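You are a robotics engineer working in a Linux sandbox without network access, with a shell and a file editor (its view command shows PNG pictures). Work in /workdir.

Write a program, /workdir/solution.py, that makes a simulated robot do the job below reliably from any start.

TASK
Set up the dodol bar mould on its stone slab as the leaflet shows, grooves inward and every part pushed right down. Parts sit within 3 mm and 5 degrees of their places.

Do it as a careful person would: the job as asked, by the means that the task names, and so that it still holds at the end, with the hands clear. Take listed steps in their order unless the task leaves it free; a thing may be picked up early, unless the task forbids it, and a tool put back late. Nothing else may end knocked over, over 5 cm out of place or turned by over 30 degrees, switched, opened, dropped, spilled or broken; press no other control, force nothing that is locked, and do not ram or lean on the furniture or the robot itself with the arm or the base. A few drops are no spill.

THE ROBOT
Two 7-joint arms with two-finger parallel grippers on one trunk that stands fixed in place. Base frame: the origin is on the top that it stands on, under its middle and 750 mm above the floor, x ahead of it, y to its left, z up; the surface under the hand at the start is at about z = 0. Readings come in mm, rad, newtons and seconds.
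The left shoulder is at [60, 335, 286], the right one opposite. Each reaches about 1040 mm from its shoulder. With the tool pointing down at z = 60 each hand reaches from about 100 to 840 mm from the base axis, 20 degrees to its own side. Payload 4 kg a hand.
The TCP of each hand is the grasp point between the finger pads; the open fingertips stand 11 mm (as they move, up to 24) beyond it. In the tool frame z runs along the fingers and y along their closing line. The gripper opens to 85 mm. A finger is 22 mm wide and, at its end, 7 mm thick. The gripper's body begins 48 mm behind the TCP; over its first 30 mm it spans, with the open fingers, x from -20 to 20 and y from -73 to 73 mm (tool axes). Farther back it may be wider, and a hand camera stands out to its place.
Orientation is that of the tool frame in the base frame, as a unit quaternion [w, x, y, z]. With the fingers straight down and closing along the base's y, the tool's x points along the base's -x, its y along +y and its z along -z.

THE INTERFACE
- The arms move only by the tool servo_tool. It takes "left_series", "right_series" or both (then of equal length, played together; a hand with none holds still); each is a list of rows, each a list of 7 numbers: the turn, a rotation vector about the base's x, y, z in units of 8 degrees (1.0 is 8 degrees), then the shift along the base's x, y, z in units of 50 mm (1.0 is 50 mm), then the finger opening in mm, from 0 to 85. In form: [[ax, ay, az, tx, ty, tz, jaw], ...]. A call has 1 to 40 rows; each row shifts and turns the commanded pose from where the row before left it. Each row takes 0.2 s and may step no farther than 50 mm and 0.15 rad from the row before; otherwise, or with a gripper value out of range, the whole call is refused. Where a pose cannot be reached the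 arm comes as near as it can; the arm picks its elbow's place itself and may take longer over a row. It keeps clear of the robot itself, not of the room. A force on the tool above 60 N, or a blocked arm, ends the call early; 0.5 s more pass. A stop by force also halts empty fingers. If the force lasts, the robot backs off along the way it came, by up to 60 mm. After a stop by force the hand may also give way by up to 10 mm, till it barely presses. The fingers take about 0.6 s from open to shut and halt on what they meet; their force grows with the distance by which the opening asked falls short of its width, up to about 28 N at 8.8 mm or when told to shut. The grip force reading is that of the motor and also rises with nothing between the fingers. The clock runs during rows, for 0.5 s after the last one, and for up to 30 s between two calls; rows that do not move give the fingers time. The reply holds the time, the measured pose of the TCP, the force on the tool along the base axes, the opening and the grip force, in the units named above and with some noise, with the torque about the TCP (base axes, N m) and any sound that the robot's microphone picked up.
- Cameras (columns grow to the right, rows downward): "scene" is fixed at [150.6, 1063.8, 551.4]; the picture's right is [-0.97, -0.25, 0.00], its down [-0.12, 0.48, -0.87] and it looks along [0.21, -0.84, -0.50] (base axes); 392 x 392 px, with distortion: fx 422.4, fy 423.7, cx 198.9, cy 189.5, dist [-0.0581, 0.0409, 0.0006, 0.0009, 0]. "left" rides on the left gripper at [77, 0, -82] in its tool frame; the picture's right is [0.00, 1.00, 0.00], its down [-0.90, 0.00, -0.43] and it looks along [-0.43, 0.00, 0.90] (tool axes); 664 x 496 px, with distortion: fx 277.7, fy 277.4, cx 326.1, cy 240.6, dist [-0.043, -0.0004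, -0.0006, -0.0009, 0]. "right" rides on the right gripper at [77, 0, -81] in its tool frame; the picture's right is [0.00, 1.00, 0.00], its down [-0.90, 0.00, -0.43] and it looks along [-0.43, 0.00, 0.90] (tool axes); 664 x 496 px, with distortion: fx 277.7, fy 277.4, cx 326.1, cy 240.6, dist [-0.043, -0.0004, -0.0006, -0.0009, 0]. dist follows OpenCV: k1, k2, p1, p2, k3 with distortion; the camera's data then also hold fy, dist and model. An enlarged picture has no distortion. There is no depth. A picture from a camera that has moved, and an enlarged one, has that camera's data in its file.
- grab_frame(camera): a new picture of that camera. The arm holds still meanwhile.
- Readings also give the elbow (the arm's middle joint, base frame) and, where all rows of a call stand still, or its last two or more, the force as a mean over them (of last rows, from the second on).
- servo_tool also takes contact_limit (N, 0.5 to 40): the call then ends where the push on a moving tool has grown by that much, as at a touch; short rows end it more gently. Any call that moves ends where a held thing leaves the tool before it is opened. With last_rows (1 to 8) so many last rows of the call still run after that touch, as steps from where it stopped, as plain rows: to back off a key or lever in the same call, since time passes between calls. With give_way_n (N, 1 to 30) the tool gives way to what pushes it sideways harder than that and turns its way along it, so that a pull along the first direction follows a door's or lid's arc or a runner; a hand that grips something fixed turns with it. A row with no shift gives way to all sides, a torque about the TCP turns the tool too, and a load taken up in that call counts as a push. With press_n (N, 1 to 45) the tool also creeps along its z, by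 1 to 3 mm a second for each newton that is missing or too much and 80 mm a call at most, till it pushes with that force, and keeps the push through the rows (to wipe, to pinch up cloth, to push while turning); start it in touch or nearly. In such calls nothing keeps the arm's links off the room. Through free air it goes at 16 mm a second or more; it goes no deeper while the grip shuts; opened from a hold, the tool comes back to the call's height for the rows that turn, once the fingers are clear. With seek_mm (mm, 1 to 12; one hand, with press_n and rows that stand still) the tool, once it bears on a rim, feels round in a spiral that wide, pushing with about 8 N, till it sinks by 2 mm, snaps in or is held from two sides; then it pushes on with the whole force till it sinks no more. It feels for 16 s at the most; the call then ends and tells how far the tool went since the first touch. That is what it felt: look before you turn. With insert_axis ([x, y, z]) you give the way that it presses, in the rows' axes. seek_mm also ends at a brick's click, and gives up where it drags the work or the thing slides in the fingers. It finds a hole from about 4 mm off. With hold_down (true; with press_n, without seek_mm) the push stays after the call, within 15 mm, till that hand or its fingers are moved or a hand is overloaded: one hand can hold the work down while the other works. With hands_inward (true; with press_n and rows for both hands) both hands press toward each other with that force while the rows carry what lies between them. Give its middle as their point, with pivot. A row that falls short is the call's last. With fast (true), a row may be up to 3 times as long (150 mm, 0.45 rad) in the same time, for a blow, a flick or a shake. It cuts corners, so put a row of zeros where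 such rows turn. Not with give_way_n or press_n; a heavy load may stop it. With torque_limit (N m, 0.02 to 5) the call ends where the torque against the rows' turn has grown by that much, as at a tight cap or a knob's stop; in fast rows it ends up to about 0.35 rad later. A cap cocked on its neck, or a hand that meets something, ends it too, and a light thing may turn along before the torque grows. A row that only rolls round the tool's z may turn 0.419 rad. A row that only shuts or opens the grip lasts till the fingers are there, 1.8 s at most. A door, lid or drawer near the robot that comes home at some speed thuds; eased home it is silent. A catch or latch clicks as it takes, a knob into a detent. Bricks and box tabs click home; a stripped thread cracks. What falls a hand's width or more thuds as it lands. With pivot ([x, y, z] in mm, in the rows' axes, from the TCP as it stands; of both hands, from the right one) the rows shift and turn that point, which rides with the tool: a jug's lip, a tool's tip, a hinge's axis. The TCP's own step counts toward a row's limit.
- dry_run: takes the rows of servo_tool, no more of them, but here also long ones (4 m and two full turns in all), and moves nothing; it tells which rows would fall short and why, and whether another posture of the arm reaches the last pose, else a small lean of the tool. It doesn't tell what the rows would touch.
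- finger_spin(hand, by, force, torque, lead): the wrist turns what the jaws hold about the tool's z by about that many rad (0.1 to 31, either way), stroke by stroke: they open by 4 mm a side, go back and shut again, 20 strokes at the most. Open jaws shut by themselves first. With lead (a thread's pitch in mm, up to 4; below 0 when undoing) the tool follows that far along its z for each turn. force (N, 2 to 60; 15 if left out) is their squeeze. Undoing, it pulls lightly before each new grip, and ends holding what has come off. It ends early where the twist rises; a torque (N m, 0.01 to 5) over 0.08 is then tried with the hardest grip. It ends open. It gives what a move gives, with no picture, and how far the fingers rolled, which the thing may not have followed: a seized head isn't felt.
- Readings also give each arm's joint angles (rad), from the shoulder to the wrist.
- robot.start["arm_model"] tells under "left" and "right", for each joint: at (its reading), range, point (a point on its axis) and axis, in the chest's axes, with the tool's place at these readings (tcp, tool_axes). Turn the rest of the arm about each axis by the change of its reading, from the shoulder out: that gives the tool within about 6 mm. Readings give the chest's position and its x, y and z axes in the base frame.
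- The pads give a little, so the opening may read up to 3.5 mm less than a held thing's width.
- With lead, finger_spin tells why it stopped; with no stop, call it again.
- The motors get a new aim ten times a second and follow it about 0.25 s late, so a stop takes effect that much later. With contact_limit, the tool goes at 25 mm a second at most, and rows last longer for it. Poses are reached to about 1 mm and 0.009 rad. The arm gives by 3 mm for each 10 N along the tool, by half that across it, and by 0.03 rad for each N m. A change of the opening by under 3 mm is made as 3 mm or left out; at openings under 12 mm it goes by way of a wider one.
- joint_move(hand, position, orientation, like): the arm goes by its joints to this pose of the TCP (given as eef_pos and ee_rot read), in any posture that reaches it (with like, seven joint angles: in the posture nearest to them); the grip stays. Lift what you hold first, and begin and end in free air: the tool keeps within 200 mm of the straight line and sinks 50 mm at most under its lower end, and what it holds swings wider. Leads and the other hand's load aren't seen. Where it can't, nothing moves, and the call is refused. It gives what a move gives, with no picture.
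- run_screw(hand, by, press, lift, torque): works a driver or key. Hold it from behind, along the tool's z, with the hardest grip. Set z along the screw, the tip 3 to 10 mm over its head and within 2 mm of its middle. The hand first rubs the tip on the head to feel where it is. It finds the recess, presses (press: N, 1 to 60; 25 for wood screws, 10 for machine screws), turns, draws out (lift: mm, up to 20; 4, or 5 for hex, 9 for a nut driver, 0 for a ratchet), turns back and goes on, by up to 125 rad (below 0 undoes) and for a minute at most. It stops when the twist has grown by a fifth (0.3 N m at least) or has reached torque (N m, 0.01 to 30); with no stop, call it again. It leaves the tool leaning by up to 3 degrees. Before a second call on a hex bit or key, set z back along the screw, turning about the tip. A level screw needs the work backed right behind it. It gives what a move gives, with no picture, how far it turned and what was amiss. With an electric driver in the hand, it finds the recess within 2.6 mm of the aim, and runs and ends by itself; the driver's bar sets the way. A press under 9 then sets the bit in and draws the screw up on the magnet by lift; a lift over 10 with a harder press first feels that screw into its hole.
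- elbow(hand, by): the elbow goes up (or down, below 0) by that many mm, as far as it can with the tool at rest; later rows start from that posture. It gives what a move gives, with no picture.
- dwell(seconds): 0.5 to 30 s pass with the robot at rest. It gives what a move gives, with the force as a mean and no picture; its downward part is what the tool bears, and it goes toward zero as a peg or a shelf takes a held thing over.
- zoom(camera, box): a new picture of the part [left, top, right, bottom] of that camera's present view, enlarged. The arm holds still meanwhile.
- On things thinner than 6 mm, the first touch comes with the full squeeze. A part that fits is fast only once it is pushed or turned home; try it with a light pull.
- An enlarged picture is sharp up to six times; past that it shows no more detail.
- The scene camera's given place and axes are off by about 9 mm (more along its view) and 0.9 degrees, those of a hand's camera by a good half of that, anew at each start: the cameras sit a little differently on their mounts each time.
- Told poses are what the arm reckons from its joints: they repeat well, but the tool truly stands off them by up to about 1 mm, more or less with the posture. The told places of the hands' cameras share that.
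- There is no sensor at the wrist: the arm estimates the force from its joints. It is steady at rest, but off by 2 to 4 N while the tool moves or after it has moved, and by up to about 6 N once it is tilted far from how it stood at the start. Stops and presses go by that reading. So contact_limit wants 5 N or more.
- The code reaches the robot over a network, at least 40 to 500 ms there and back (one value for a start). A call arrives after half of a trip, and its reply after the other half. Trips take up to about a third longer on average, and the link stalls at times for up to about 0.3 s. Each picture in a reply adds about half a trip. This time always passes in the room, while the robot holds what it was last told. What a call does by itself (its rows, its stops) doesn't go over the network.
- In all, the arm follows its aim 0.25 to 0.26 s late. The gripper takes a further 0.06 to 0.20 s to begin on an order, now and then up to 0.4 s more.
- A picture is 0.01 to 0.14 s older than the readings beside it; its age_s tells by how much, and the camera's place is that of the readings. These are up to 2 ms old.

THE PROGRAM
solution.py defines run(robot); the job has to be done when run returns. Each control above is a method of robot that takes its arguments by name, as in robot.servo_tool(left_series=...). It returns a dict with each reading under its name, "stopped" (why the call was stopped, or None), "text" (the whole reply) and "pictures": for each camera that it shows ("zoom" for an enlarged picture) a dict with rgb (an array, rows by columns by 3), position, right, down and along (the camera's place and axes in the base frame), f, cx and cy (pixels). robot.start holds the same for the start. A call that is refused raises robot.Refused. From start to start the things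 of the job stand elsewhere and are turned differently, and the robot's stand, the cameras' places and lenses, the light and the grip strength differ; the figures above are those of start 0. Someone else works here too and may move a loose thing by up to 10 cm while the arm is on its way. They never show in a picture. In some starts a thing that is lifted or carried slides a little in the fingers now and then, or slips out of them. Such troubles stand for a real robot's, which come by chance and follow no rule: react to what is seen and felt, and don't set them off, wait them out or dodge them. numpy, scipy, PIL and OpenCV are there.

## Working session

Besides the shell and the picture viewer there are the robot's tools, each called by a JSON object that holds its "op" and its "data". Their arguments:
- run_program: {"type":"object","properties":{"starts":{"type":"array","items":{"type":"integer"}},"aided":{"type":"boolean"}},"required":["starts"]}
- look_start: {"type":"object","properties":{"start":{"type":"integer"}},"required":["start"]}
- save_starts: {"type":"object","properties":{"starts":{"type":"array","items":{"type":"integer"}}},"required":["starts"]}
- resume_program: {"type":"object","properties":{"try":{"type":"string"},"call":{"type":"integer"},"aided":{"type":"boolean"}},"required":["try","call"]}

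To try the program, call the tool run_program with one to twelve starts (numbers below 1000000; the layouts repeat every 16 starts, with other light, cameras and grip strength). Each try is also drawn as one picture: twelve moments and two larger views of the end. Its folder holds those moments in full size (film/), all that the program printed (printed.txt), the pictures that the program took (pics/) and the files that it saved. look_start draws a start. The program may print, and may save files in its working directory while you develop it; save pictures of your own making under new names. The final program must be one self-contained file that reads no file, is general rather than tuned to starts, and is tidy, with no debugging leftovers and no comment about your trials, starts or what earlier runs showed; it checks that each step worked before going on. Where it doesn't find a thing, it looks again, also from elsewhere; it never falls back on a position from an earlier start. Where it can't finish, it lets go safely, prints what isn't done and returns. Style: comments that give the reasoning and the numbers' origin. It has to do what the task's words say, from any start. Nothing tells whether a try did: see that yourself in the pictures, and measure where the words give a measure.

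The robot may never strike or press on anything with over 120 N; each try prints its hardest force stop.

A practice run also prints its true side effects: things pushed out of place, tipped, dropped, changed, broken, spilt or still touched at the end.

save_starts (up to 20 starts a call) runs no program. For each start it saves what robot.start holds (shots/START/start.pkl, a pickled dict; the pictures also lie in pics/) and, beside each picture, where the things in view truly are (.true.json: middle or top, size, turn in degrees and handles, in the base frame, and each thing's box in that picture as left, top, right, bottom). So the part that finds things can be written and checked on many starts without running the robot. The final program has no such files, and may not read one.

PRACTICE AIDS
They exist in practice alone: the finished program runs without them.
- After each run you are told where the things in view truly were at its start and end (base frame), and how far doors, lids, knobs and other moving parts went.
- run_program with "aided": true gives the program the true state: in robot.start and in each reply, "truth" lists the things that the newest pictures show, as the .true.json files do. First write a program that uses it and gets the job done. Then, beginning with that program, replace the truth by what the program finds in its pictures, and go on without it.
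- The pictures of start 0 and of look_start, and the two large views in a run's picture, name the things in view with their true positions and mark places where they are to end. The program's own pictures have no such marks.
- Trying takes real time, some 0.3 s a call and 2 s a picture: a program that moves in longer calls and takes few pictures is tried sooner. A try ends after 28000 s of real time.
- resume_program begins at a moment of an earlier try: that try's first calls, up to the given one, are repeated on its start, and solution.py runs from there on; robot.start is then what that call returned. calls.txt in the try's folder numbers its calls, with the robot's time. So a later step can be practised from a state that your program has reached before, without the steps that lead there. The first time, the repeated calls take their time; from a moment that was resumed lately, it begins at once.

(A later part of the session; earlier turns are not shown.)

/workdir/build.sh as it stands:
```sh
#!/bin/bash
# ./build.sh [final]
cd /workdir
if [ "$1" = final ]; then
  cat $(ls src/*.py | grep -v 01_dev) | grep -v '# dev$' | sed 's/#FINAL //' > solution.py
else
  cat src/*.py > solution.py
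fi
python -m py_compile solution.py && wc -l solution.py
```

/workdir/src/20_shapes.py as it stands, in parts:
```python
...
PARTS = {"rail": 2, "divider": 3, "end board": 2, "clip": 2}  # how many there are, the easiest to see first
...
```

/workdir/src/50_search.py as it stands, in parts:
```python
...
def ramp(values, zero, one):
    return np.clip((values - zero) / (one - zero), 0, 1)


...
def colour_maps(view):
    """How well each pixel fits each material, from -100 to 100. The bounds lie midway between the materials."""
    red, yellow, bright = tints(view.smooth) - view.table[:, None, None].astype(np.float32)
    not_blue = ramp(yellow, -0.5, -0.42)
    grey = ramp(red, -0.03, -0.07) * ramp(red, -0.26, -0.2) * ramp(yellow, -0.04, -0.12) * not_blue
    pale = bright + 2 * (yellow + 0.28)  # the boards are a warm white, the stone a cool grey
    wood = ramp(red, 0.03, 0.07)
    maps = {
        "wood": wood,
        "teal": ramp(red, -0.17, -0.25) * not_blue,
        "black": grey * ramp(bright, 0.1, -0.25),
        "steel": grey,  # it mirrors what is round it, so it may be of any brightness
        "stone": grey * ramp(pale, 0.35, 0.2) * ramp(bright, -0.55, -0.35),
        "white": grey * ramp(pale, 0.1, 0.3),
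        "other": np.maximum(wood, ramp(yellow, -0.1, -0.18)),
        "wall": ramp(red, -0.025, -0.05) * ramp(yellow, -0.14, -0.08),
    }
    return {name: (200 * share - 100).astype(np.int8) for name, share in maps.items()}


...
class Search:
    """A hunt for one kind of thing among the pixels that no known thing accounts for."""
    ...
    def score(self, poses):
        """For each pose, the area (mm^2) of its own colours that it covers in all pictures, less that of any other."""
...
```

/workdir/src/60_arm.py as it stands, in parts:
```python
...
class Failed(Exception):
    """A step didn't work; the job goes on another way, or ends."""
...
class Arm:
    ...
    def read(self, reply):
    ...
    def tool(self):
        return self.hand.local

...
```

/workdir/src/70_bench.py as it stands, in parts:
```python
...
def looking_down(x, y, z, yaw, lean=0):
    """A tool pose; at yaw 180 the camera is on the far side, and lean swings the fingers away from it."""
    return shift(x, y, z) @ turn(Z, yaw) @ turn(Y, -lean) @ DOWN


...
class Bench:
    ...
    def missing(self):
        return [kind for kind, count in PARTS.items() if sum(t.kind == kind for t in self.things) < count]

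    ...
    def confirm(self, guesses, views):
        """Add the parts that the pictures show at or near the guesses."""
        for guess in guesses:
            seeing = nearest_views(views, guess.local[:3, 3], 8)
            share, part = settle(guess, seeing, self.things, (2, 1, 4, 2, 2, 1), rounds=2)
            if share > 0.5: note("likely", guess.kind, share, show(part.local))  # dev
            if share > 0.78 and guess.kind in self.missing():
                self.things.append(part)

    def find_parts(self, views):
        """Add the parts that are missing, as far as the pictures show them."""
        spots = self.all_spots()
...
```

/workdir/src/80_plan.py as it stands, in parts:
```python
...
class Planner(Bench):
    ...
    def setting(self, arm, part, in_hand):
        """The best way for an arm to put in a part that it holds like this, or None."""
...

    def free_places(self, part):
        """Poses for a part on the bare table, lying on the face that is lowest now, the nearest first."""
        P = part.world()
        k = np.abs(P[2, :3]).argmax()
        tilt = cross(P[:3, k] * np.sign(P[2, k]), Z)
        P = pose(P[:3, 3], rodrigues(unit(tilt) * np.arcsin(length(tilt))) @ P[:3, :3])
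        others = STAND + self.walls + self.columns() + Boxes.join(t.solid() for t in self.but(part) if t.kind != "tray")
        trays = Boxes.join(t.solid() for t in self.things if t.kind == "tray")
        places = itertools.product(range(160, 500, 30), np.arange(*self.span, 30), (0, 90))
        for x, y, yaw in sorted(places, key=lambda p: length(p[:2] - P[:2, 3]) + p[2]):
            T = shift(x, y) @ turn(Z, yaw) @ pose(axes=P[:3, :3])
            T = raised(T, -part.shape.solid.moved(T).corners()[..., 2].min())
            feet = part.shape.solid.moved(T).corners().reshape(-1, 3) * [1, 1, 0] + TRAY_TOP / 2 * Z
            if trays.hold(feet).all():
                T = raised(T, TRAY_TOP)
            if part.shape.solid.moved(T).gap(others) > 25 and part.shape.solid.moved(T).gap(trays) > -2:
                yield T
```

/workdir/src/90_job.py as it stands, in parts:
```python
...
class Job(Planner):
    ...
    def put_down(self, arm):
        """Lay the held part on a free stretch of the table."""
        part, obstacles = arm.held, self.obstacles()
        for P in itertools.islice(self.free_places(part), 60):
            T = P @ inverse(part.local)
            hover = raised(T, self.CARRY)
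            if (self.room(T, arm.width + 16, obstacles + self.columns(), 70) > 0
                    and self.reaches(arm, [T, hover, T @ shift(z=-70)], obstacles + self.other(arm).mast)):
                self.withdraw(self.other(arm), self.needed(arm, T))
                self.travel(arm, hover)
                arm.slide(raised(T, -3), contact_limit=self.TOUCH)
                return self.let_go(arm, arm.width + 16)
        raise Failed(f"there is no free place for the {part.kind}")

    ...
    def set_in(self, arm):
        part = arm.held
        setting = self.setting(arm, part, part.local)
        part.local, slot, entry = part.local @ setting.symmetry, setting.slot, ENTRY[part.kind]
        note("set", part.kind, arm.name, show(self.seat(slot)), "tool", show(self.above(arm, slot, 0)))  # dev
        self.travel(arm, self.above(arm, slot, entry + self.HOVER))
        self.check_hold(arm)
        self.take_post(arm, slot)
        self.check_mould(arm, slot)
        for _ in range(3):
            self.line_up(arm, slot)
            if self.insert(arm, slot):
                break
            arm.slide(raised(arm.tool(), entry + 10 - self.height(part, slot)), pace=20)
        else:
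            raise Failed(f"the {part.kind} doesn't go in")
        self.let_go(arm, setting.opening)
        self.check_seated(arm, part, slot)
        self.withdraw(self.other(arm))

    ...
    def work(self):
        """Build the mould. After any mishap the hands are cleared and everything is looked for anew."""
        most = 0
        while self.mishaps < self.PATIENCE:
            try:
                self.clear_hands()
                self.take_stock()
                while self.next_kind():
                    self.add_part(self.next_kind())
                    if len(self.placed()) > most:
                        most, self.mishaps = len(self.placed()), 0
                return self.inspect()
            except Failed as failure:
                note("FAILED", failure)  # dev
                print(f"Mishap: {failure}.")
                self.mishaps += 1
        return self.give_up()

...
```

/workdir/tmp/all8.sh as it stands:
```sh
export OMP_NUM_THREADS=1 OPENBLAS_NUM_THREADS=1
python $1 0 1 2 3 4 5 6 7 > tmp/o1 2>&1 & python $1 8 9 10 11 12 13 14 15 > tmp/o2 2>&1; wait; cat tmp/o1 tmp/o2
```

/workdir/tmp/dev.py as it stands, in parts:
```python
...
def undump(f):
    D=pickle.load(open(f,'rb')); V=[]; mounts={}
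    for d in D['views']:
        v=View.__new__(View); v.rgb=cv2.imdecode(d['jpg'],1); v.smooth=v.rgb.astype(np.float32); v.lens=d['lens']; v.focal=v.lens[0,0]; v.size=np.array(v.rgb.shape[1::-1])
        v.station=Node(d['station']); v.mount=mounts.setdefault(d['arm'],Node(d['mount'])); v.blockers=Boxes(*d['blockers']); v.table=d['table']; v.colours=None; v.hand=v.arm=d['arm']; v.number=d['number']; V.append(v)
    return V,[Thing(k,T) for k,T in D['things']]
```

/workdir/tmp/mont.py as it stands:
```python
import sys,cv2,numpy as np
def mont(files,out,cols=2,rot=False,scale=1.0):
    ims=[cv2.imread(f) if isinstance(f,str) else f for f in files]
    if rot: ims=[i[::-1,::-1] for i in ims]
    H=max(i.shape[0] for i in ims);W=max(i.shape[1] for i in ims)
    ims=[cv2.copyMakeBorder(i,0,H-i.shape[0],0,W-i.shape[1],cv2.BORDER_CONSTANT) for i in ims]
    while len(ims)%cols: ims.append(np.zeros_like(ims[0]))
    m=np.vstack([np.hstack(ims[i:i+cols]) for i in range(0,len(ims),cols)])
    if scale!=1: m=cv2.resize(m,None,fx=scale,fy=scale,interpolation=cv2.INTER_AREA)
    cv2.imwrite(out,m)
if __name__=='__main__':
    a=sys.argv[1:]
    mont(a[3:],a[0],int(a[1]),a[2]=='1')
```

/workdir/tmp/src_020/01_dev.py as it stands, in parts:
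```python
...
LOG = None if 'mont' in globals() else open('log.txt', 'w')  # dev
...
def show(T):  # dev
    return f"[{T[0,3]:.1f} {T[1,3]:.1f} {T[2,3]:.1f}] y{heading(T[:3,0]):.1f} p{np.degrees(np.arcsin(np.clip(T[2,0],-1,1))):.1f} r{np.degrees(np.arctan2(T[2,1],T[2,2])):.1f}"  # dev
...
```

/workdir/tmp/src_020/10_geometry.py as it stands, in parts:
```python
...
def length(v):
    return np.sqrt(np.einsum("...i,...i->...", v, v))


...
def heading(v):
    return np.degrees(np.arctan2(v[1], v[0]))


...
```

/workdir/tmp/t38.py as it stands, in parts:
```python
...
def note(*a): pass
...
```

View /workdir/tmp/m.jpg

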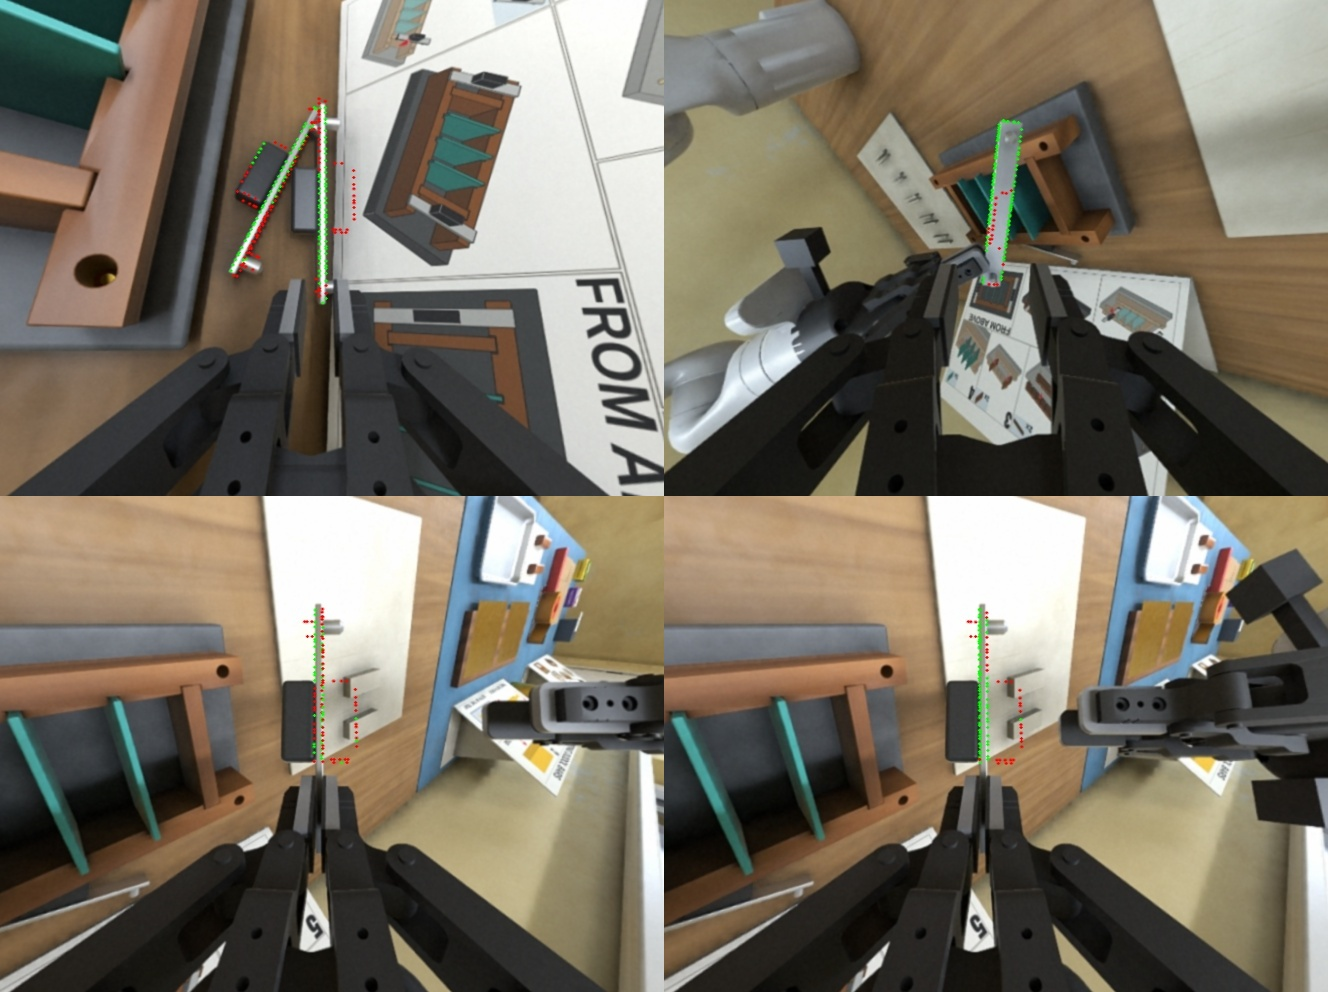

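```bash
cd /workdir && python - <<'E'
p='src/80_plan.py'; s=open(p).read()
old=s[s.index('    def free_places(self, part):'):s.index('        k = np.abs(P[2, :3]).argmax()')]
new='''    def free_places(self, arm):
        """Poses on the bare table for the held part, on the face that is turned from the hand, the nearest first."""
        part, T = arm.held, arm.tool()
        P = looking_down(*T[:3, 3], heading(T[:3, 1]) - 90) @ part.local
'''
s=s.replace(old,new)
s=s.replace('''np.arange(*self.span, 30), (0, 90))
        for x, y, yaw in sorted(places, key=lambda p: length(p[:2] - P[:2, 3]) + p[2]):''','''np.arange(*self.span, 30), (0, 90, -90))
        for x, y, yaw in sorted(places, key=lambda p: length(p[:2] - P[:2, 3]) + abs(p[2])):''')
open(p,'w').write(s)
p='src/90_job.py'; s=open(p).read()
s=s.replace("itertools.islice(self.free_places(part), 60)","itertools.islice(self.free_places(arm), 200)")
s=s.replace('''        setting = self.setting(arm, part, part.local)
        part.local, slot''','''        setting = self.setting(arm, part, part.local)
        if setting is None:
            raise Failed(f"the {part.kind} can't be put in the way that it is held")
        part.local, slot''')
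s=s.replace('''            except Failed as failure:
                note("FAILED", failure)  # dev
''','''            except (Failed, ValueError, cv2.error) as failure:  # the latter two: a fit that has broken down
                note("FAILED", failure)  # dev
                if not isinstance(failure, Failed): traceback.print_exc(file=LOG)  # dev
''')
open(p,'w').write(s)
E
grep -l "slipped out" runs/01[0-9]*/log.txt | while read f; do d=$(dirname $f); if ! grep -q "drop" $f; then echo "== $d"; grep -A6 "slipped out" $f | grep "FAILED\|found\|likely" | cut -c1-130; fi; done
```

```text
== runs/015_start30
[  159 p38] FAILED the end board slipped out of the fingers
[  211 p54] found divider [240.7 -345.2 36.0] y-91.4 p1.0 r0.7 (np.float32(0.94330573), 286)
[  212 p54] found divider [295.8 -346.7 33.9] y88.3 p0.2 r0.3 (np.float32(0.97037035), 270)
[  745 p156] FAILED the clip slipped out of the fingers
== runs/018_start42
[  175 p20] FAILED the rail slipped out of the fingers
[  226 p36] likely rail 0.89 [145.6 214.2 28.8] y161.4 p-3.0 r0.0
[  226 p36] likely divider 0.96 [234.5 -410.9 35.4] y90.4 p-0.3 r-0.3
[  226 p36] likely divider 0.98 [289.6 -410.8 35.0] y90.4 p-0.7 r0.2
[  226 p36] likely divider 0.97 [344.9 -410.9 34.8] y90.1 p-0.8 r-0.2
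== runs/019_start38
[  128 p20] FAILED the rail slipped out of the fingers
[  176 p35] likely rail 0.93 [142.9 86.5 26.6] y52.4 p2.6 r-1.7
[  176 p35] likely divider 0.95 [239.0 -514.8 34.9] y-93.4 p0.6 r0.8
[  176 p35] likely divider 0.98 [294.0 -518.6 34.7] y86.3 p-0.4 r0.0
[  713 p160] FAILED the divider slipped out of the fingers
== runs/019_start47
[  704 p142] FAILED the clip slipped out of the fingers
```

```bash
cd /workdir && cat > tmp/t37.py <<'E'
# colour scores of the parts in dumps
exec(open('/workdir/tmp/dev.py').read())
for f in sys.argv[1:]:
    V,T=undump(f); out=[]
    furn=[t for t in T if t.kind not in PARTS]
    known=list(furn)
    for t in T:
        if t.kind in PARTS:
            sc=Search(t.kind,V,known).score(t.local[None])[0]; known.append(t)
            if sc<2500: out.append(f'{t.kind} {show(t.local)} {sc:.0f}')
    print(f[5:22],out,flush=True)
E
export OMP_NUM_THREADS=1 OPENBLAS_NUM_THREADS=1; ls runs/021*/d*_stock.pkl | awk 'NR%4==0' > tmp/l; wc -l < tmp/l; (python tmp/t37.py $(head -n 22 tmp/l) > tmp/o1 2>&1 & python tmp/t37.py $(tail -n +23 tmp/l) > tmp/o2 2>&1; wait); cat tmp/o1 tmp/o2 | grep -v "\[\]" | cut -c1-200
```

```text
33
021_start66/d252_ ['end board [212.0 -65.5 47.9] y103.9 p-0.1 r-1.3 -2439']
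021_start67/d190_ ['end board [294.3 -226.6 47.0] y95.7 p0.0 r0.2 -1800']
021_start67/d324_ ['end board [295.2 -226.6 46.8] y95.5 p0.0 r-0.9 -1294']
021_start67/d436_ ['end board [295.1 -226.5 46.8] y95.5 p0.0 r-0.7 -1413']
021_start67/d548_ ['end board [295.0 -226.8 46.7] y95.5 p0.0 r-0.5 -879']
021_start67/d660_ ['end board [295.1 -226.5 46.8] y95.5 p0.0 r-0.4 -666']
021_start69/d170_ ['end board [306.8 22.7 48.7] y-6.9 p0.2 r-0.2 -4892']
021_start71/d214_ ['clip [447.6 -117.1 41.6] y88.8 p1.1 r-178.9 -362']
021_start71/d278_ ['clip [447.5 -118.3 41.6] y88.6 p1.1 r-179.0 -345']
021_start72/d086_ ['end board [218.9 -79.0 46.1] y-80.6 p0.2 r0.9 -5984']
021_start72/d150_ ['end board [218.6 -79.2 45.8] y-80.5 p0.2 r0.1 -6151']
021_start72/d214_ ['end board [218.4 -79.2 46.0] y-80.6 p0.1 r-0.0 -5756']
021_start72/d278_ ['end board [218.5 -79.1 45.9] y-80.5 p0.2 r-0.0 -6093']
```

```bash
cd /workdir && export OMP_NUM_THREADS=1 && python tmp/t33.py runs/021_start72/d150_stock.pkl "end board" "(218.6,-79.2,45.8,-80.5,0.2,0.1)" | head -1
```

```text
0.8753541076487252 [220.5 -78.9 46.1] y-80.4 p0.5 r5.5 colour score [-6345.12]
```

View /workdir/tmp/m.jpg

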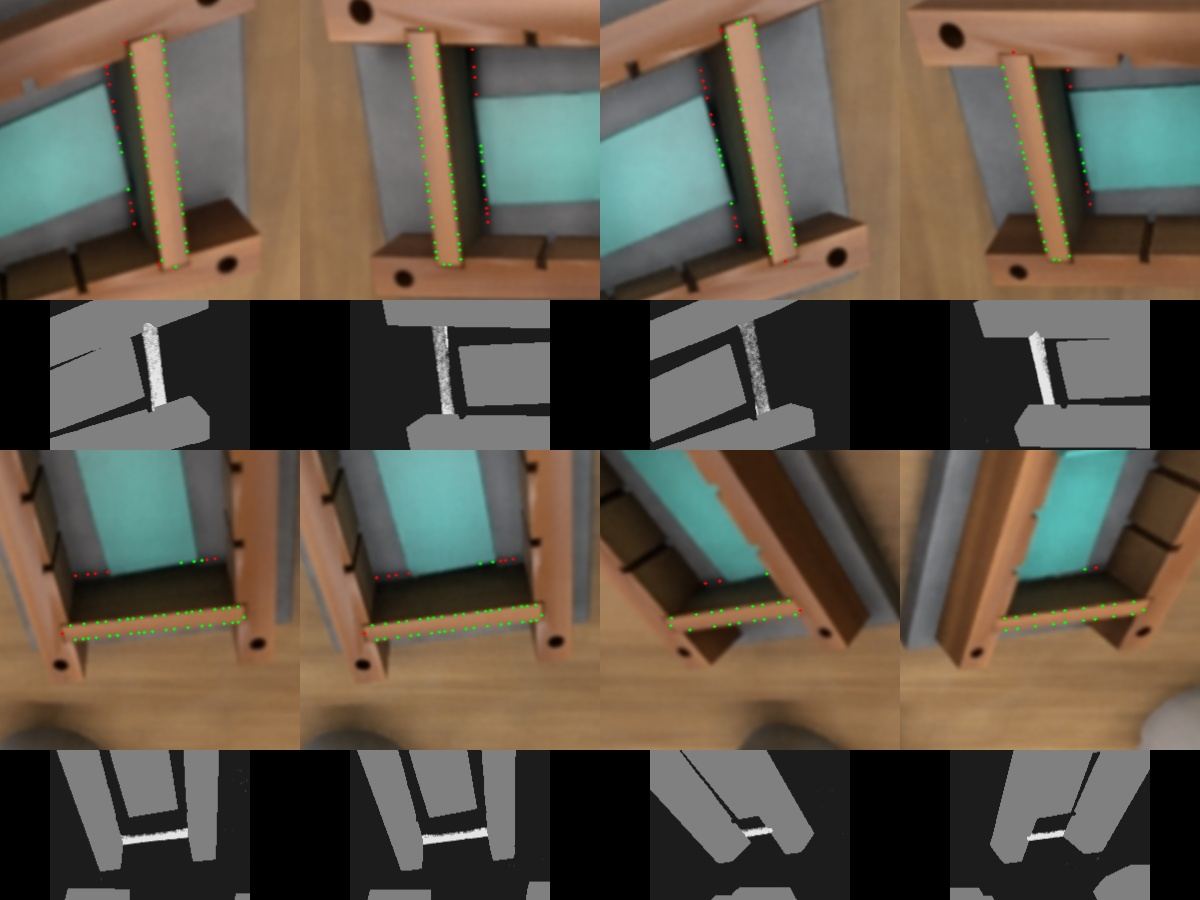

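```bash
cd /workdir && python - <<'E'
p='src/50_search.py'; s=open(p).read()
s=s.replace('''    wood = ramp(red, 0.03, 0.07)
    maps = {
        "wood": wood,
        "teal": ramp(red, -0.17, -0.25) * not_blue,
''','''    wood, shade = ramp(red, 0.03, 0.07), 0.5 * ramp(bright, -0.6, -0.8)  # in deep shade no tint can be ruled out
    maps = {
        "wood": np.maximum(wood, shade),
        "teal": np.maximum(ramp(red, -0.17, -0.25) * not_blue, shade),
''')
open(p,'w').write(s)
p='src/70_bench.py'; s=open(p).read()
s=s.replace('''            if share > 0.78 and guess.kind in self.missing():
                self.things.append(part)
''','''            if share > 0.78 and guess.kind in self.missing():
                # A clip's strip fits along any straight edge, so its colours have to show as well.
                if guess.kind != "clip" or Search("clip", seeing, self.things).score(part.local[None])[0] > 0:
                    self.things.append(part)
''')
open(p,'w').write(s)
E
export OMP_NUM_THREADS=1 OPENBLAS_NUM_THREADS=1; (python tmp/t37.py $(head -n 17 tmp/l) > tmp/o1 2>&1 & python tmp/t37.py $(tail -n +18 tmp/l) > tmp/o2 2>&1; wait); cat tmp/o1 tmp/o2 | grep -v "\[\]" | cut -c1-200; SEED=1 bash tmp/all8.sh tmp/t8.py
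```

```text
021_start69/d170_ ['end board [306.8 22.7 48.7] y-6.9 p0.2 r-0.2 -2054']
021_start71/d214_ ['clip [447.6 -117.1 41.6] y88.8 p1.1 r-178.9 -362']
021_start71/d278_ ['clip [447.5 -118.3 41.6] y88.6 p1.1 r-179.0 -345']
021_start72/d086_ ['end board [218.9 -79.0 46.1] y-80.6 p0.2 r0.9 1129']
021_start72/d150_ ['end board [218.6 -79.2 45.8] y-80.5 p0.2 r0.1 1182']
021_start72/d214_ ['end board [218.4 -79.2 46.0] y-80.6 p0.1 r-0.0 1317']
021_start72/d278_ ['end board [218.5 -79.1 45.9] y-80.5 p0.2 r-0.0 1316']
0 15.9s []
1 9.8s []
2 11.5s []
3 10.6s []
4 9.5s []
5 10.9s []
6 10.9s ['divider 2.6 2.2 sup 0.97 [ 348. -522.   33.] t 0.5']
7 11.4s []
8 12.0s []
9 12.0s []
10 25.3s ['rail 0.0 0.0 sup 0.93 [146. 214.  28.] t 4.2', 'clip 1.1 8.6 sup 0.92 [379. 119.  15.] t 1.4', 'clip 0.3 0.3 sup 0.81 [460. 281.  21.] t 11.1']
11 11.2s []
12 15.7s ['tray 0.0 0.0 sup 0.82 [287. 230.   8.] t 6.0']
13 23.4s ['divider 3.0 1.8 sup 0.95 [ 351. -324.   33.] t 0.6', 'clip 0.1 0.4 sup 0.92 [380. 313.  25.] t 4.1', 'clip 0.2 0.4 sup 0.83 [465. 285.  25.] t 9.3']
14 11.4s []
15 9.6s []
```

```bash
cd /workdir && mv tmp/hook.py tmp/hook_off.py && cat > src/00_head.py <<'E'
"""Set up the dodol bar mould: two rails on the slab's pins, two end boards, three dividers, two tie clips.

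The hands' cameras survey the table. Each thing is found by its colour and measured by laying the edges of a
model onto the edges in the pictures. One hand fetches a part and hovers over its place while the other hand's
camera watches from the side; the part is lined up, lowered by touch, pushed right down, let go and checked.
After any mishap the hands are cleared, the table is surveyed anew, and the work goes on from what is seen.
"""
E
./build.sh
```

```text
2133 solution.py
```

{"op": "run_program", "data": {"starts": [100,101,102,103,104,105,106,107,108,109,110,111]}}

```text
start 100: the program ran to its end; ended at 941 s after 437 calls; force stops 0; side effects: none; picture: runs/022_start100/film.png
truly, at the start (base frame, mm): stone mould slab middle [381.0, 0.0, 26.0], turned -85.0 degrees; grooved side rail middle [202.0, 379.0, 29.0], turned 105.0 degrees; grooved side rail middle [328.0, 312.0, 29.0], turned -88.0 degrees; end board middle [305.0, -191.0, 29.0], turned 164.0 degrees; end board middle [510.0, -271.0, 21.0], turned -88.0 degrees; mould divider middle [235.0, -312.0, 34.0], turned -90.0 degrees; mould divider middle [290.0, -312.0, 34.0], turned -90.0 degrees; mould divider middle [345.0, -312.0, 34.0], turned -90.0 degrees; tie clip middle [385.0, 312.0, 27.0], turned -94.0 degrees; tie clip middle [481.0, 294.0, 25.0], turned 18.0 degrees; bar mould leaflet middle [641.0, -40.0, 133.0], turned -90.0 degrees; bar mould parts board middle [330.0, 316.0, 11.0], turned -94.0 degrees; bar mould parts board middle [345.0, -312.0, 10.0], turned -90.0 degrees
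truly, at the end (base frame, mm): stone mould slab middle [381.0, 0.0, 26.0], turned -85.0 degrees; grooved side rail middle [326.0, -5.0, 48.0], turned 94.0 degrees; grooved side rail middle [435.0, 4.0, 48.0], turned -86.0 degrees; end board middle [374.0, 81.0, 48.0], turned -175.0 degrees; end board middle [388.0, -82.0, 48.0], turned 5.0 degrees; mould divider middle [381.0, 0.0, 53.0], turned 5.0 degrees; mould divider middle [384.0, -40.0, 53.0], turned 5.0 degrees; mould divider middle [378.0, 39.0, 53.0], turned 5.0 degrees; tie clip middle [372.0, 104.0, 74.0], turned -175.0 degrees; tie clip middle [389.0, -105.0, 74.0], turned 5.0 degrees; bar mould parts board middle [345.0, -312.0, 10.0], turned -90.0 degrees; bar mould parts board middle [330.0, 316.0, 11.0], turned -94.0 degrees
Mishap: the rail slipped out of the fingers.
Mishap: the rail slipped out of the fingers.
Mishap: the right arm was stopped on its way: stopped (right hand): the held thing left the tool; the commanded pose is now the measured one.
The mould is set up.

start 101: the program ran to its end; ended at 613 s after 280 calls; force stops 0; side effects: none; picture: runs/022_start101/film.png
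truly, at the start (base frame, mm): stone mould slab middle [296.0, -59.0, 26.0], turned -98.0 degrees; grooved side rail middle [101.0, 235.0, 27.0], turned -171.0 degrees; grooved side rail middle [268.0, 259.0, 29.0], turned -93.0 degrees; end board middle [371.0, -369.0, 29.0], turned -90.0 degrees; end board middle [403.0, -312.0, 29.0], turned -93.0 degrees; mould divider middle [201.0, -369.0, 34.0], turned -90.0 degrees; mould divider middle [256.0, -369.0, 34.0], turned -90.0 degrees; mould divider middle [311.0, -369.0, 34.0], turned -90.0 degrees; tie clip middle [353.0, 254.0, 27.0], turned -93.0 degrees; tie clip middle [456.0, 332.0, 21.0], turned -3.0 degrees; bar mould leaflet middle [588.0, -48.0, 133.0], turned -88.0 degrees; bar mould parts board middle [311.0, -369.0, 10.0], turned -90.0 degrees; bar mould parts board middle [298.0, 257.0, 11.0], turned -93.0 degrees
truly, at the end (base frame, mm): stone mould slab middle [296.0, -59.0, 26.0], turned -98.0 degrees; grooved side rail middle [242.0, -52.0, 48.0], turned 82.0 degrees; grooved side rail middle [351.0, -66.0, 48.0], turned -98.0 degrees; end board middle [286.0, -140.0, 48.0], turned -7.0 degrees; end board middle [307.0, 23.0, 48.0], turned 173.0 degrees; mould divider middle [291.0, -97.0, 53.0], turned -7.0 degrees; mould divider middle [296.0, -59.0, 53.0], turned -7.0 degrees; mould divider middle [302.0, -20.0, 53.0], turned 173.0 degrees; tie clip middle [310.0, 45.0, 74.0], turned 173.0 degrees; tie clip middle [282.0, -164.0, 74.0], turned -7.0 degrees; bar mould parts board middle [311.0, -369.0, 10.0], turned -90.0 degrees; bar mould parts board middle [298.0, 257.0, 11.0], turned -93.0 degrees
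The mould is set up.

start 102: the program ran to its end; ended at 664 s after 277 calls; force stops 0; side effects: none; picture: runs/022_start102/film.png
truly, at the start (base frame, mm): stone mould slab middle [358.0, -240.0, 26.0], turned -173.0 degrees; grooved side rail middle [143.0, 87.0, 26.0], turned -128.0 degrees; grooved side rail middle [329.0, 106.0, 29.0], turned 87.0 degrees; end board middle [384.0, -623.0, 29.0], turned 150.0 degrees; end board middle [468.0, -530.0, 29.0], turned -94.0 degrees; mould divider middle [293.0, -518.0, 34.0], turned -94.0 degrees; mould divider middle [348.0, -522.0, 34.0], turned -94.0 degrees; tie clip middle [390.0, 157.0, 27.0], turned -78.0 degrees; tie clip middle [493.0, 192.0, 21.0], turned 119.0 degrees; bar mould parts board middle [348.0, -522.0, 10.0], turned -94.0 degrees; bar mould leaflet middle [635.0, -224.0, 133.0], turned -89.0 degrees; bar mould parts board middle [337.0, 146.0, 11.0], turned -78.0 degrees
truly, at the end (base frame, mm): stone mould slab middle [358.0, -240.0, 26.0], turned -173.0 degrees; grooved side rail middle [365.0, -294.0, 48.0], turned -173.0 degrees; grooved side rail middle [352.0, -185.0, 48.0], turned 7.0 degrees; end board middle [440.0, -230.0, 48.0], turned 97.0 degrees; end board middle [277.0, -250.0, 48.0], turned 97.0 degrees; mould divider middle [359.0, -240.0, 53.0], turned 97.0 degrees; mould divider middle [320.0, -245.0, 53.0], turned 97.0 degrees; mould divider middle [397.0, -235.0, 53.0], turned 97.0 degrees; tie clip middle [254.0, -253.0, 74.0], turned -83.0 degrees; tie clip middle [463.0, -228.0, 74.0], turned 97.0 degrees; bar mould parts board middle [348.0, -522.0, 10.0], turned -94.0 degrees; bar mould parts board middle [337.0, 146.0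, 11.0], turned -78.0 degrees
The mould is set up.

start 103: the program ran to its end; ended at 582 s after 285 calls; force stops 0; side effects: none; picture: runs/022_start103/film.png
truly, at the start (base frame, mm): stone mould slab middle [378.0, -105.0, 26.0], turned -92.0 degrees; grooved side rail middle [155.0, 140.0, 27.0], turned -119.0 degrees; grooved side rail middle [300.0, 229.0, 29.0], turned -88.0 degrees; end board middle [415.0, -530.0, 29.0], turned -95.0 degrees; end board middle [454.0, -377.0, 29.0], turned -103.0 degrees; mould divider middle [236.0, -449.0, 34.0], turned -89.0 degrees; mould divider middle [291.0, -448.0, 34.0], turned -89.0 degrees; mould divider middle [346.0, -447.0, 34.0], turned -89.0 degrees; tie clip middle [444.0, 170.0, 21.0], turned 20.0 degrees; tie clip middle [476.0, 254.0, 25.0], turned 160.0 degrees; bar mould leaflet middle [639.0, -154.0, 133.0], turned -91.0 degrees; bar mould parts board middle [346.0, -447.0, 10.0], turned -89.0 degrees; bar mould parts board middle [330.0, 230.0, 11.0], turned -88.0 degrees
truly, at the end (base frame, mm): stone mould slab middle [378.0, -105.0, 26.0], turned -92.0 degrees; grooved side rail middle [323.0, -103.0, 48.0], turned 88.0 degrees; grooved side rail middle [434.0, -107.0, 48.0], turned -92.0 degrees; end board middle [376.0, -187.0, 48.0], turned 178.0 degrees; end board middle [381.0, -23.0, 48.0], turned 178.0 degrees; mould divider middle [377.0, -144.0, 53.0], turned -2.0 degrees; mould divider middle [380.0, -66.0, 53.0], turned -2.0 degrees; mould divider middle [379.0, -105.0, 53.0], turned -2.0 degrees; tie clip middle [375.0, -210.0, 74.0], turned -2.0 degrees; tie clip middle [382.0, -1.0, 74.0], turned 178.0 degrees; bar mould parts board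 middle [346.0, -447.0, 10.0], turned -89.0 degrees; bar mould parts board middle [330.0, 230.0, 11.0], turned -88.0 degrees
The mould is set up.

start 104: the program ran to its end; ended at 984 s after 420 calls; force stops 0; side effects: none; picture: runs/022_start104/film.png
truly, at the start (base frame, mm): stone mould slab middle [300.0, -66.0, 26.0], turned 9.0 degrees; grooved side rail middle [201.0, 243.0, 29.0], turned 80.0 degrees; grooved side rail middle [290.0, 270.0, 29.0], turned -92.0 degrees; end board middle [388.0, -336.0, 29.0], turned 74.0 degrees; end board middle [330.0, -279.0, 29.0], turned -112.0 degrees; mould divider middle [239.0, -399.0, 34.0], turned -93.0 degrees; mould divider middle [294.0, -401.0, 34.0], turned -93.0 degrees; mould divider middle [349.0, -404.0, 34.0], turned -93.0 degrees; tie clip middle [361.0, 282.0, 27.0], turned -98.0 degrees; tie clip middle [448.0, 268.0, 26.0], turned -19.0 degrees; bar mould parts board middle [349.0, -404.0, 10.0], turned -93.0 degrees; bar mould leaflet middle [626.0, -12.0, 133.0], turned -88.0 degrees; bar mould parts board middle [307.0, 290.0, 11.0], turned -98.0 degrees
truly, at the end (base frame, mm): stone mould slab middle [300.0, -66.0, 26.0], turned 9.0 degrees; grooved side rail middle [291.0, -11.0, 48.0], turned 9.0 degrees; grooved side rail middle [310.0, -120.0, 48.0], turned -171.0 degrees; end board middle [220.0, -79.0, 48.0], turned 100.0 degrees; end board middle [381.0, -52.0, 48.0], turned 100.0 degrees; mould divider middle [262.0, -71.0, 53.0], turned 100.0 degrees; mould divider middle [339.0, -60.0, 53.0], turned 100.0 degrees; mould divider middle [301.0, -66.0, 53.0], turned 100.0 degrees; tie clip middle [197.0, -83.0, 74.0], turned 100.0 degrees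; tie clip middle [405.0, -49.0, 74.0], turned -81.0 degrees; bar mould parts board middle [350.0, -404.0, 10.0], turned -93.0 degrees; bar mould parts board middle [307.0, 290.0, 11.0], turned -98.0 degrees; bar mould leaflet middle [626.0, -12.0, 133.0], turned -88.0 degrees
Mishap: the rail slipped out of the fingers.
Mishap: the right arm was stopped on its way: stopped (right hand): the held thing left the tool; the commanded pose is now the measured one.
Mishap: the divider slipped out of the fingers.
The mould is set up.

start 105: the program ran to its end; ended at 2074 s after 707 calls; force stops 0; side effects: none; picture: runs/022_start105/film.png
truly, at the start (base frame, mm): stone mould slab middle [360.0, -20.0, 26.0], turned -180.0 degrees; grooved side rail middle [247.0, 351.0, 29.0], turned -103.0 degrees; grooved side rail middle [338.0, 327.0, 29.0], turned -108.0 degrees; end board middle [430.0, -400.0, 29.0], turned -124.0 degrees; end board middle [513.0, -261.0, 27.0], turned 180.0 degrees; mould divider middle [290.0, -312.0, 34.0], turned -90.0 degrees; mould divider middle [345.0, -312.0, 34.0], turned -90.0 degrees; tie clip middle [400.0, 293.0, 27.0], turned -98.0 degrees; tie clip middle [509.0, 372.0, 21.0], turned 13.0 degrees; bar mould parts board middle [345.0, -312.0, 10.0], turned -90.0 degrees; bar mould leaflet middle [636.0, 14.0, 133.0], turned -90.0 degrees; bar mould parts board middle [345.0, 300.0, 11.0], turned -98.0 degrees
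truly, at the end (base frame, mm): stone mould slab middle [360.0, -20.0, 26.0], turned -180.0 degrees; grooved side rail middle [360.0, 35.0, 48.0], turned 0.0 degrees; grooved side rail middle [360.0, -75.0, 48.0], turned -180.0 degrees; end board middle [278.0, -21.0, 48.0], turned 90.0 degrees; end board middle [442.0, -20.0, 48.0], turned 90.0 degrees; mould divider middle [321.0, -20.0, 53.0], turned -90.0 degrees; mould divider middle [360.0, -20.0, 53.0], turned -90.0 degrees; mould divider middle [399.0, -20.0, 53.0], turned -90.0 degrees; tie clip middle [465.0, -20.0, 74.0], turned 91.0 degrees; tie clip middle [255.0, -20.0, 74.0], turned 91.0 degrees; bar mould parts board middle [345.0, 300.0, 11.0], turned -98.0 degrees; bar mould parts board middle [345.0, -312.0, 10.0], turned -90.0 degrees
Mishap: one end board is no longer in its place.
Mishap: no loose end board is to be seen.
Mishap: no loose end board is to be seen.
Mishap: no loose end board is to be seen.
Mishap: no loose end board is to be seen.
Mishap: no loose end board is to be seen.
Mishap: no loose end board is to be seen.
The mould is set up.

start 106: the program ran to its end; ended at 1037 s after 420 calls; force stops 0; side effects: none; picture: runs/022_start106/film.png
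truly, at the start (base frame, mm): stone mould slab middle [405.0, -109.0, 26.0], turned -82.0 degrees; grooved side rail middle [146.0, 213.0, 28.0], turned -19.0 degrees; grooved side rail middle [298.0, 211.0, 29.0], turned -99.0 degrees; end board middle [428.0, -462.0, 29.0], turned -101.0 degrees; end board middle [512.0, -363.0, 21.0], turned 89.0 degrees; mould divider middle [235.0, -412.0, 34.0], turned -90.0 degrees; mould divider middle [290.0, -412.0, 34.0], turned -90.0 degrees; mould divider middle [345.0, -412.0, 34.0], turned -90.0 degrees; tie clip middle [379.0, 119.0, 16.0], turned -137.0 degrees; tie clip middle [459.0, 281.0, 22.0], turned 95.0 degrees; bar mould leaflet middle [634.0, -43.0, 133.0], turned -92.0 degrees; bar mould parts board middle [345.0, -412.0, 10.0], turned -90.0 degrees; bar mould parts board middle [327.0, 206.0, 11.0], turned -99.0 degrees
truly, at the end (base frame, mm): stone mould slab middle [405.0, -109.0, 26.0], turned -82.0 degrees; grooved side rail middle [351.0, -117.0, 48.0], turned 98.0 degrees; grooved side rail middle [460.0, -100.0, 48.0], turned -82.0 degrees; end board middle [394.0, -27.0, 48.0], turned -171.0 degrees; end board middle [417.0, -189.0, 48.0], turned 9.0 degrees; mould divider middle [406.0, -108.0, 53.0], turned -171.0 degrees; mould divider middle [400.0, -70.0, 53.0], turned -171.0 degrees; mould divider middle [412.0, -147.0, 53.0], turned -172.0 degrees; tie clip middle [391.0, -4.0, 74.0], turned -171.0 degrees; tie clip middle [421.0, -213.0, 74.0], turned -171.0 degrees; bar mould parts board middle [345.0, -412.0, 10.0], turned -90.0 degrees; bar mould parts board middle [327.0, 206.0, 11.0], turned -99.0 degrees
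Mishap: the right arm was stopped on its way: stopped (right hand): the held thing left the tool; the commanded pose is now the measured one.
Mishap: the clip slipped out of the fingers.
The mould is set up.

start 107: the program ran to its end; ended at 696 s after 291 calls; force stops 0; side effects: none; picture: runs/022_start107/film.png
truly, at the start (base frame, mm): stone mould slab middle [280.0, -13.0, 26.0], turned -22.0 degrees; grooved side rail middle [139.0, 236.0, 28.0], turned 171.0 degrees; grooved side rail middle [290.0, 289.0, 29.0], turned -83.0 degrees; end board middle [404.0, -430.0, 29.0], turned -80.0 degrees; end board middle [486.0, -399.0, 29.0], turned 28.0 degrees; mould divider middle [238.0, -348.0, 34.0], turned -85.0 degrees; mould divider middle [292.0, -343.0, 34.0], turned -85.0 degrees; mould divider middle [347.0, -339.0, 34.0], turned -85.0 degrees; tie clip middle [357.0, 299.0, 27.0], turned -83.0 degrees; tie clip middle [413.0, 314.0, 27.0], turned -84.0 degrees; bar mould leaflet middle [636.0, -15.0, 133.0], turned -88.0 degrees; bar mould parts board middle [303.0, 292.0, 11.0], turned -83.0 degrees; bar mould parts board middle [347.0, -339.0, 10.0], turned -85.0 degrees
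truly, at the end (base frame, mm): stone mould slab middle [280.0, -13.0, 26.0], turned -22.0 degrees; grooved side rail middle [259.0, -64.0, 48.0], turned 158.0 degrees; grooved side rail middle [300.0, 38.0, 48.0], turned -22.0 degrees; end board middle [204.0, 18.0, 48.0], turned 68.0 degrees; end board middle [356.0, -44.0, 48.0], turned 68.0 degrees; mould divider middle [244.0, 1.0, 53.0], turned 68.0 degrees; mould divider middle [280.0, -13.0, 53.0], turned 68.0 degrees; mould divider middle [316.0, -27.0, 53.0], turned 68.0 degrees; tie clip middle [377.0, -53.0, 74.0], turned 68.0 degrees; tie clip middle [182.0, 26.0, 74.0], turned 68.0 degrees; bar mould parts board middle [347.0, -339.0, 10.0], turned -85.0 degrees; bar mould parts board middle [303.0, 292.0, 11.0], turned -83.0 degrees
The mould is set up.

start 108: the program ran to its end; ended at 1404 s after 496 calls; force stops 0; side effects: none; picture: runs/022_start108/film.png
truly, at the start (base frame, mm): stone mould slab middle [292.0, -71.0, 26.0], turned 160.0 degrees; grooved side rail middle [149.0, 199.0, 29.0], turned -82.0 degrees; grooved side rail middle [251.0, 241.0, 29.0], turned -101.0 degrees; end board middle [298.0, -307.0, 29.0], turned -169.0 degrees; end board middle [404.0, -460.0, 29.0], turned -118.0 degrees; mould divider middle [191.0, -387.0, 34.0], turned -89.0 degrees; mould divider middle [246.0, -386.0, 34.0], turned -89.0 degrees; mould divider middle [301.0, -385.0, 34.0], turned -89.0 degrees; tie clip middle [341.0, 229.0, 27.0], turned -91.0 degrees; tie clip middle [449.0, 263.0, 21.0], turned 162.0 degrees; bar mould leaflet middle [588.0, -44.0, 133.0], turned -90.0 degrees; bar mould parts board middle [301.0, -385.0, 10.0], turned -89.0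 degrees; bar mould parts board middle [286.0, 229.0, 11.0], turned -91.0 degrees
truly, at the end (base frame, mm): 
Mishap: the right arm was stopped on its way: stopped (right hand): the held thing left the tool; the commanded pose is now the measured one.
Mishap: the right arm was stopped on its way: stopped (right hand): the held thing left the tool; the commanded pose is now the measured one.
Mishap: the clip slipped out of the fingers.
Mishap: the clip slipped out of the fingers.
The mould is set up.

start 109: the program ran to its end; ended at 673 s after 326 calls; force stops 0; side effects: none; picture: runs/022_start109/film.png
truly, at the start (base frame, mm): stone mould slab middle [368.0, -11.0, 26.0], turned -88.0 degrees; grooved side rail middle [107.0, 146.0, 21.0], turned 153.0 degrees; grooved side rail middle [303.0, 298.0, 29.0], turned -95.0 degrees; end board middle [472.0, -400.0, 29.0], turned 167.0 degrees; end board middle [467.0, -263.0, 29.0], turned -168.0 degrees; mould divider middle [242.0, -330.0, 34.0], turned -86.0 degrees; mould divider middle [297.0, -326.0, 34.0], turned -86.0 degrees; mould divider middle [352.0, -322.0, 34.0], turned -86.0 degrees; tie clip middle [382.0, 313.0, 27.0], turned -112.0 degrees; tie clip middle [466.0, 285.0, 27.0], turned -98.0 degrees; bar mould leaflet middle [632.0, -42.0, 133.0], turned -91.0 degrees; bar mould parts board middle [352.0, -322.0, 10.0], turned -86.0 degrees; bar mould parts board middle [333.0, 296.0, 11.0], turned -95.0 degrees
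truly, at the end (base frame, mm): stone mould slab middle [368.0, -11.0, 26.0], turned -88.0 degrees; grooved side rail middle [314.0, -12.0, 48.0], turned 92.0 degrees; grooved side rail middle [424.0, -9.0, 48.0], turned -88.0 degrees; end board middle [366.0, 71.0, 48.0], turned -179.0 degrees; end board middle [371.0, -92.0, 48.0], turned 2.0 degrees; mould divider middle [370.0, -49.0, 53.0], turned 2.0 degrees; mould divider middle [369.0, -10.0, 53.0], turned 2.0 degrees; mould divider middle [368.0, 29.0, 53.0], turned 2.0 degrees; tie clip middle [371.0, -116.0, 74.0], turned -178.0 degrees; tie clip middle [366.0, 94.0, 74.0], turned -178.0 degrees; bar mould parts board middle [350.0, -322.0, 10.0], turned -86.0 degrees; bar mould parts board middle [333.0, 296.0, 11.0], turned -95.0 degrees
Mishap: the divider slipped out of the fingers.
The mould is set up.

start 110: the program ran to its end; ended at 673 s after 311 calls; force stops 0; side effects: none; picture: runs/022_start110/film.png
truly, at the start (base frame, mm): stone mould slab middle [304.0, -11.0, 26.0], turned 94.0 degrees; grooved side rail middle [244.0, 287.0, 29.0], turned -83.0 degrees; grooved side rail middle [328.0, 311.0, 29.0], turned 114.0 degrees; end board middle [329.0, -332.0, 29.0], turned -92.0 degrees; end board middle [472.0, -351.0, 29.0], turned -91.0 degrees; mould divider middle [242.0, -345.0, 34.0], turned -91.0 degrees; mould divider middle [297.0, -347.0, 34.0], turned -91.0 degrees; mould divider middle [352.0, -348.0, 34.0], turned -91.0 degrees; tie clip middle [403.0, 305.0, 27.0], turned -83.0 degrees; tie clip middle [467.0, 312.0, 27.0], turned -83.0 degrees; bar mould leaflet middle [637.0, -3.0, 133.0], turned -90.0 degrees; bar mould parts board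 middle [348.0, 299.0, 11.0], turned -83.0 degrees; bar mould parts board middle [352.0, -348.0, 10.0], turned -91.0 degrees
truly, at the end (base frame, mm): stone mould slab middle [304.0, -11.0, 26.0], turned 94.0 degrees; grooved side rail middle [249.0, -15.0, 48.0], turned 94.0 degrees; grooved side rail middle [359.0, -6.0, 48.0], turned -86.0 degrees; end board middle [311.0, -92.0, 48.0], turned 4.0 degrees; end board middle [298.0, 71.0, 48.0], turned -175.0 degrees; mould divider middle [307.0, -49.0, 53.0], turned 5.0 degrees; mould divider middle [305.0, -11.0, 53.0], turned -176.0 degrees; mould divider middle [302.0, 28.0, 53.0], turned -176.0 degrees; tie clip middle [311.0, -116.0, 74.0], turned 5.0 degrees; tie clip middle [297.0, 94.0, 74.0], turned 5.0 degrees; bar mould parts board middle [348.0, 299.0, 11.0], turned -83.0 degrees; bar mould parts board middle [352.0, -348.0, 10.0], turned -91.0 degrees
The mould is set up.

start 111: the program ran to its end; ended at 606 s after 281 calls; force stops 0; side effects: none; picture: runs/022_start111/film.png
truly, at the start (base frame, mm): stone mould slab middle [336.0, 94.0, 26.0], turned -97.0 degrees; grooved side rail middle [190.0, 518.0, 28.0], turned -126.0 degrees; grooved side rail middle [317.0, 397.0, 29.0], turned -94.0 degrees; end board middle [405.0, -212.0, 29.0], turned -90.0 degrees; end board middle [395.0, -303.0, 29.0], turned 14.0 degrees; mould divider middle [235.0, -212.0, 34.0], turned -90.0 degrees; mould divider middle [290.0, -212.0, 34.0], turned -90.0 degrees; mould divider middle [345.0, -212.0, 34.0], turned -90.0 degrees; tie clip middle [406.0, 487.0, 22.0], turned 83.0 degrees; tie clip middle [364.0, 442.0, 25.0], turned 88.0 degrees; bar mould parts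 board middle [345.0, -212.0, 10.0], turned -90.0 degrees; bar mould leaflet middle [627.0, 113.0, 133.0], turned -91.0 degrees; bar mould parts board middle [347.0, 395.0, 11.0], turned -94.0 degrees
truly, at the end (base frame, mm): stone mould slab middle [336.0, 94.0, 26.0], turned -97.0 degrees; grooved side rail middle [281.0, 101.0, 48.0], turned 83.0 degrees; grooved side rail middle [390.0, 88.0, 48.0], turned -97.0 degrees; end board middle [326.0, 14.0, 48.0], turned -7.0 degrees; end board middle [346.0, 176.0, 48.0], turned -7.0 degrees; mould divider middle [331.0, 56.0, 53.0], turned -7.0 degrees; mould divider middle [335.0, 95.0, 53.0], turned 173.0 degrees; mould divider middle [341.0, 134.0, 53.0], turned 173.0 degrees; tie clip middle [323.0, -10.0, 74.0], turned -7.0 degrees; tie clip middle [348.0, 199.0, 74.0], turned -7.0 degrees; bar mould parts board middle [347.0, 395.0, 11.0], turned -94.0 degrees; bar mould parts board middle [345.0, -212.0, 10.0], turned -90.0 degrees
The mould is set up.
```

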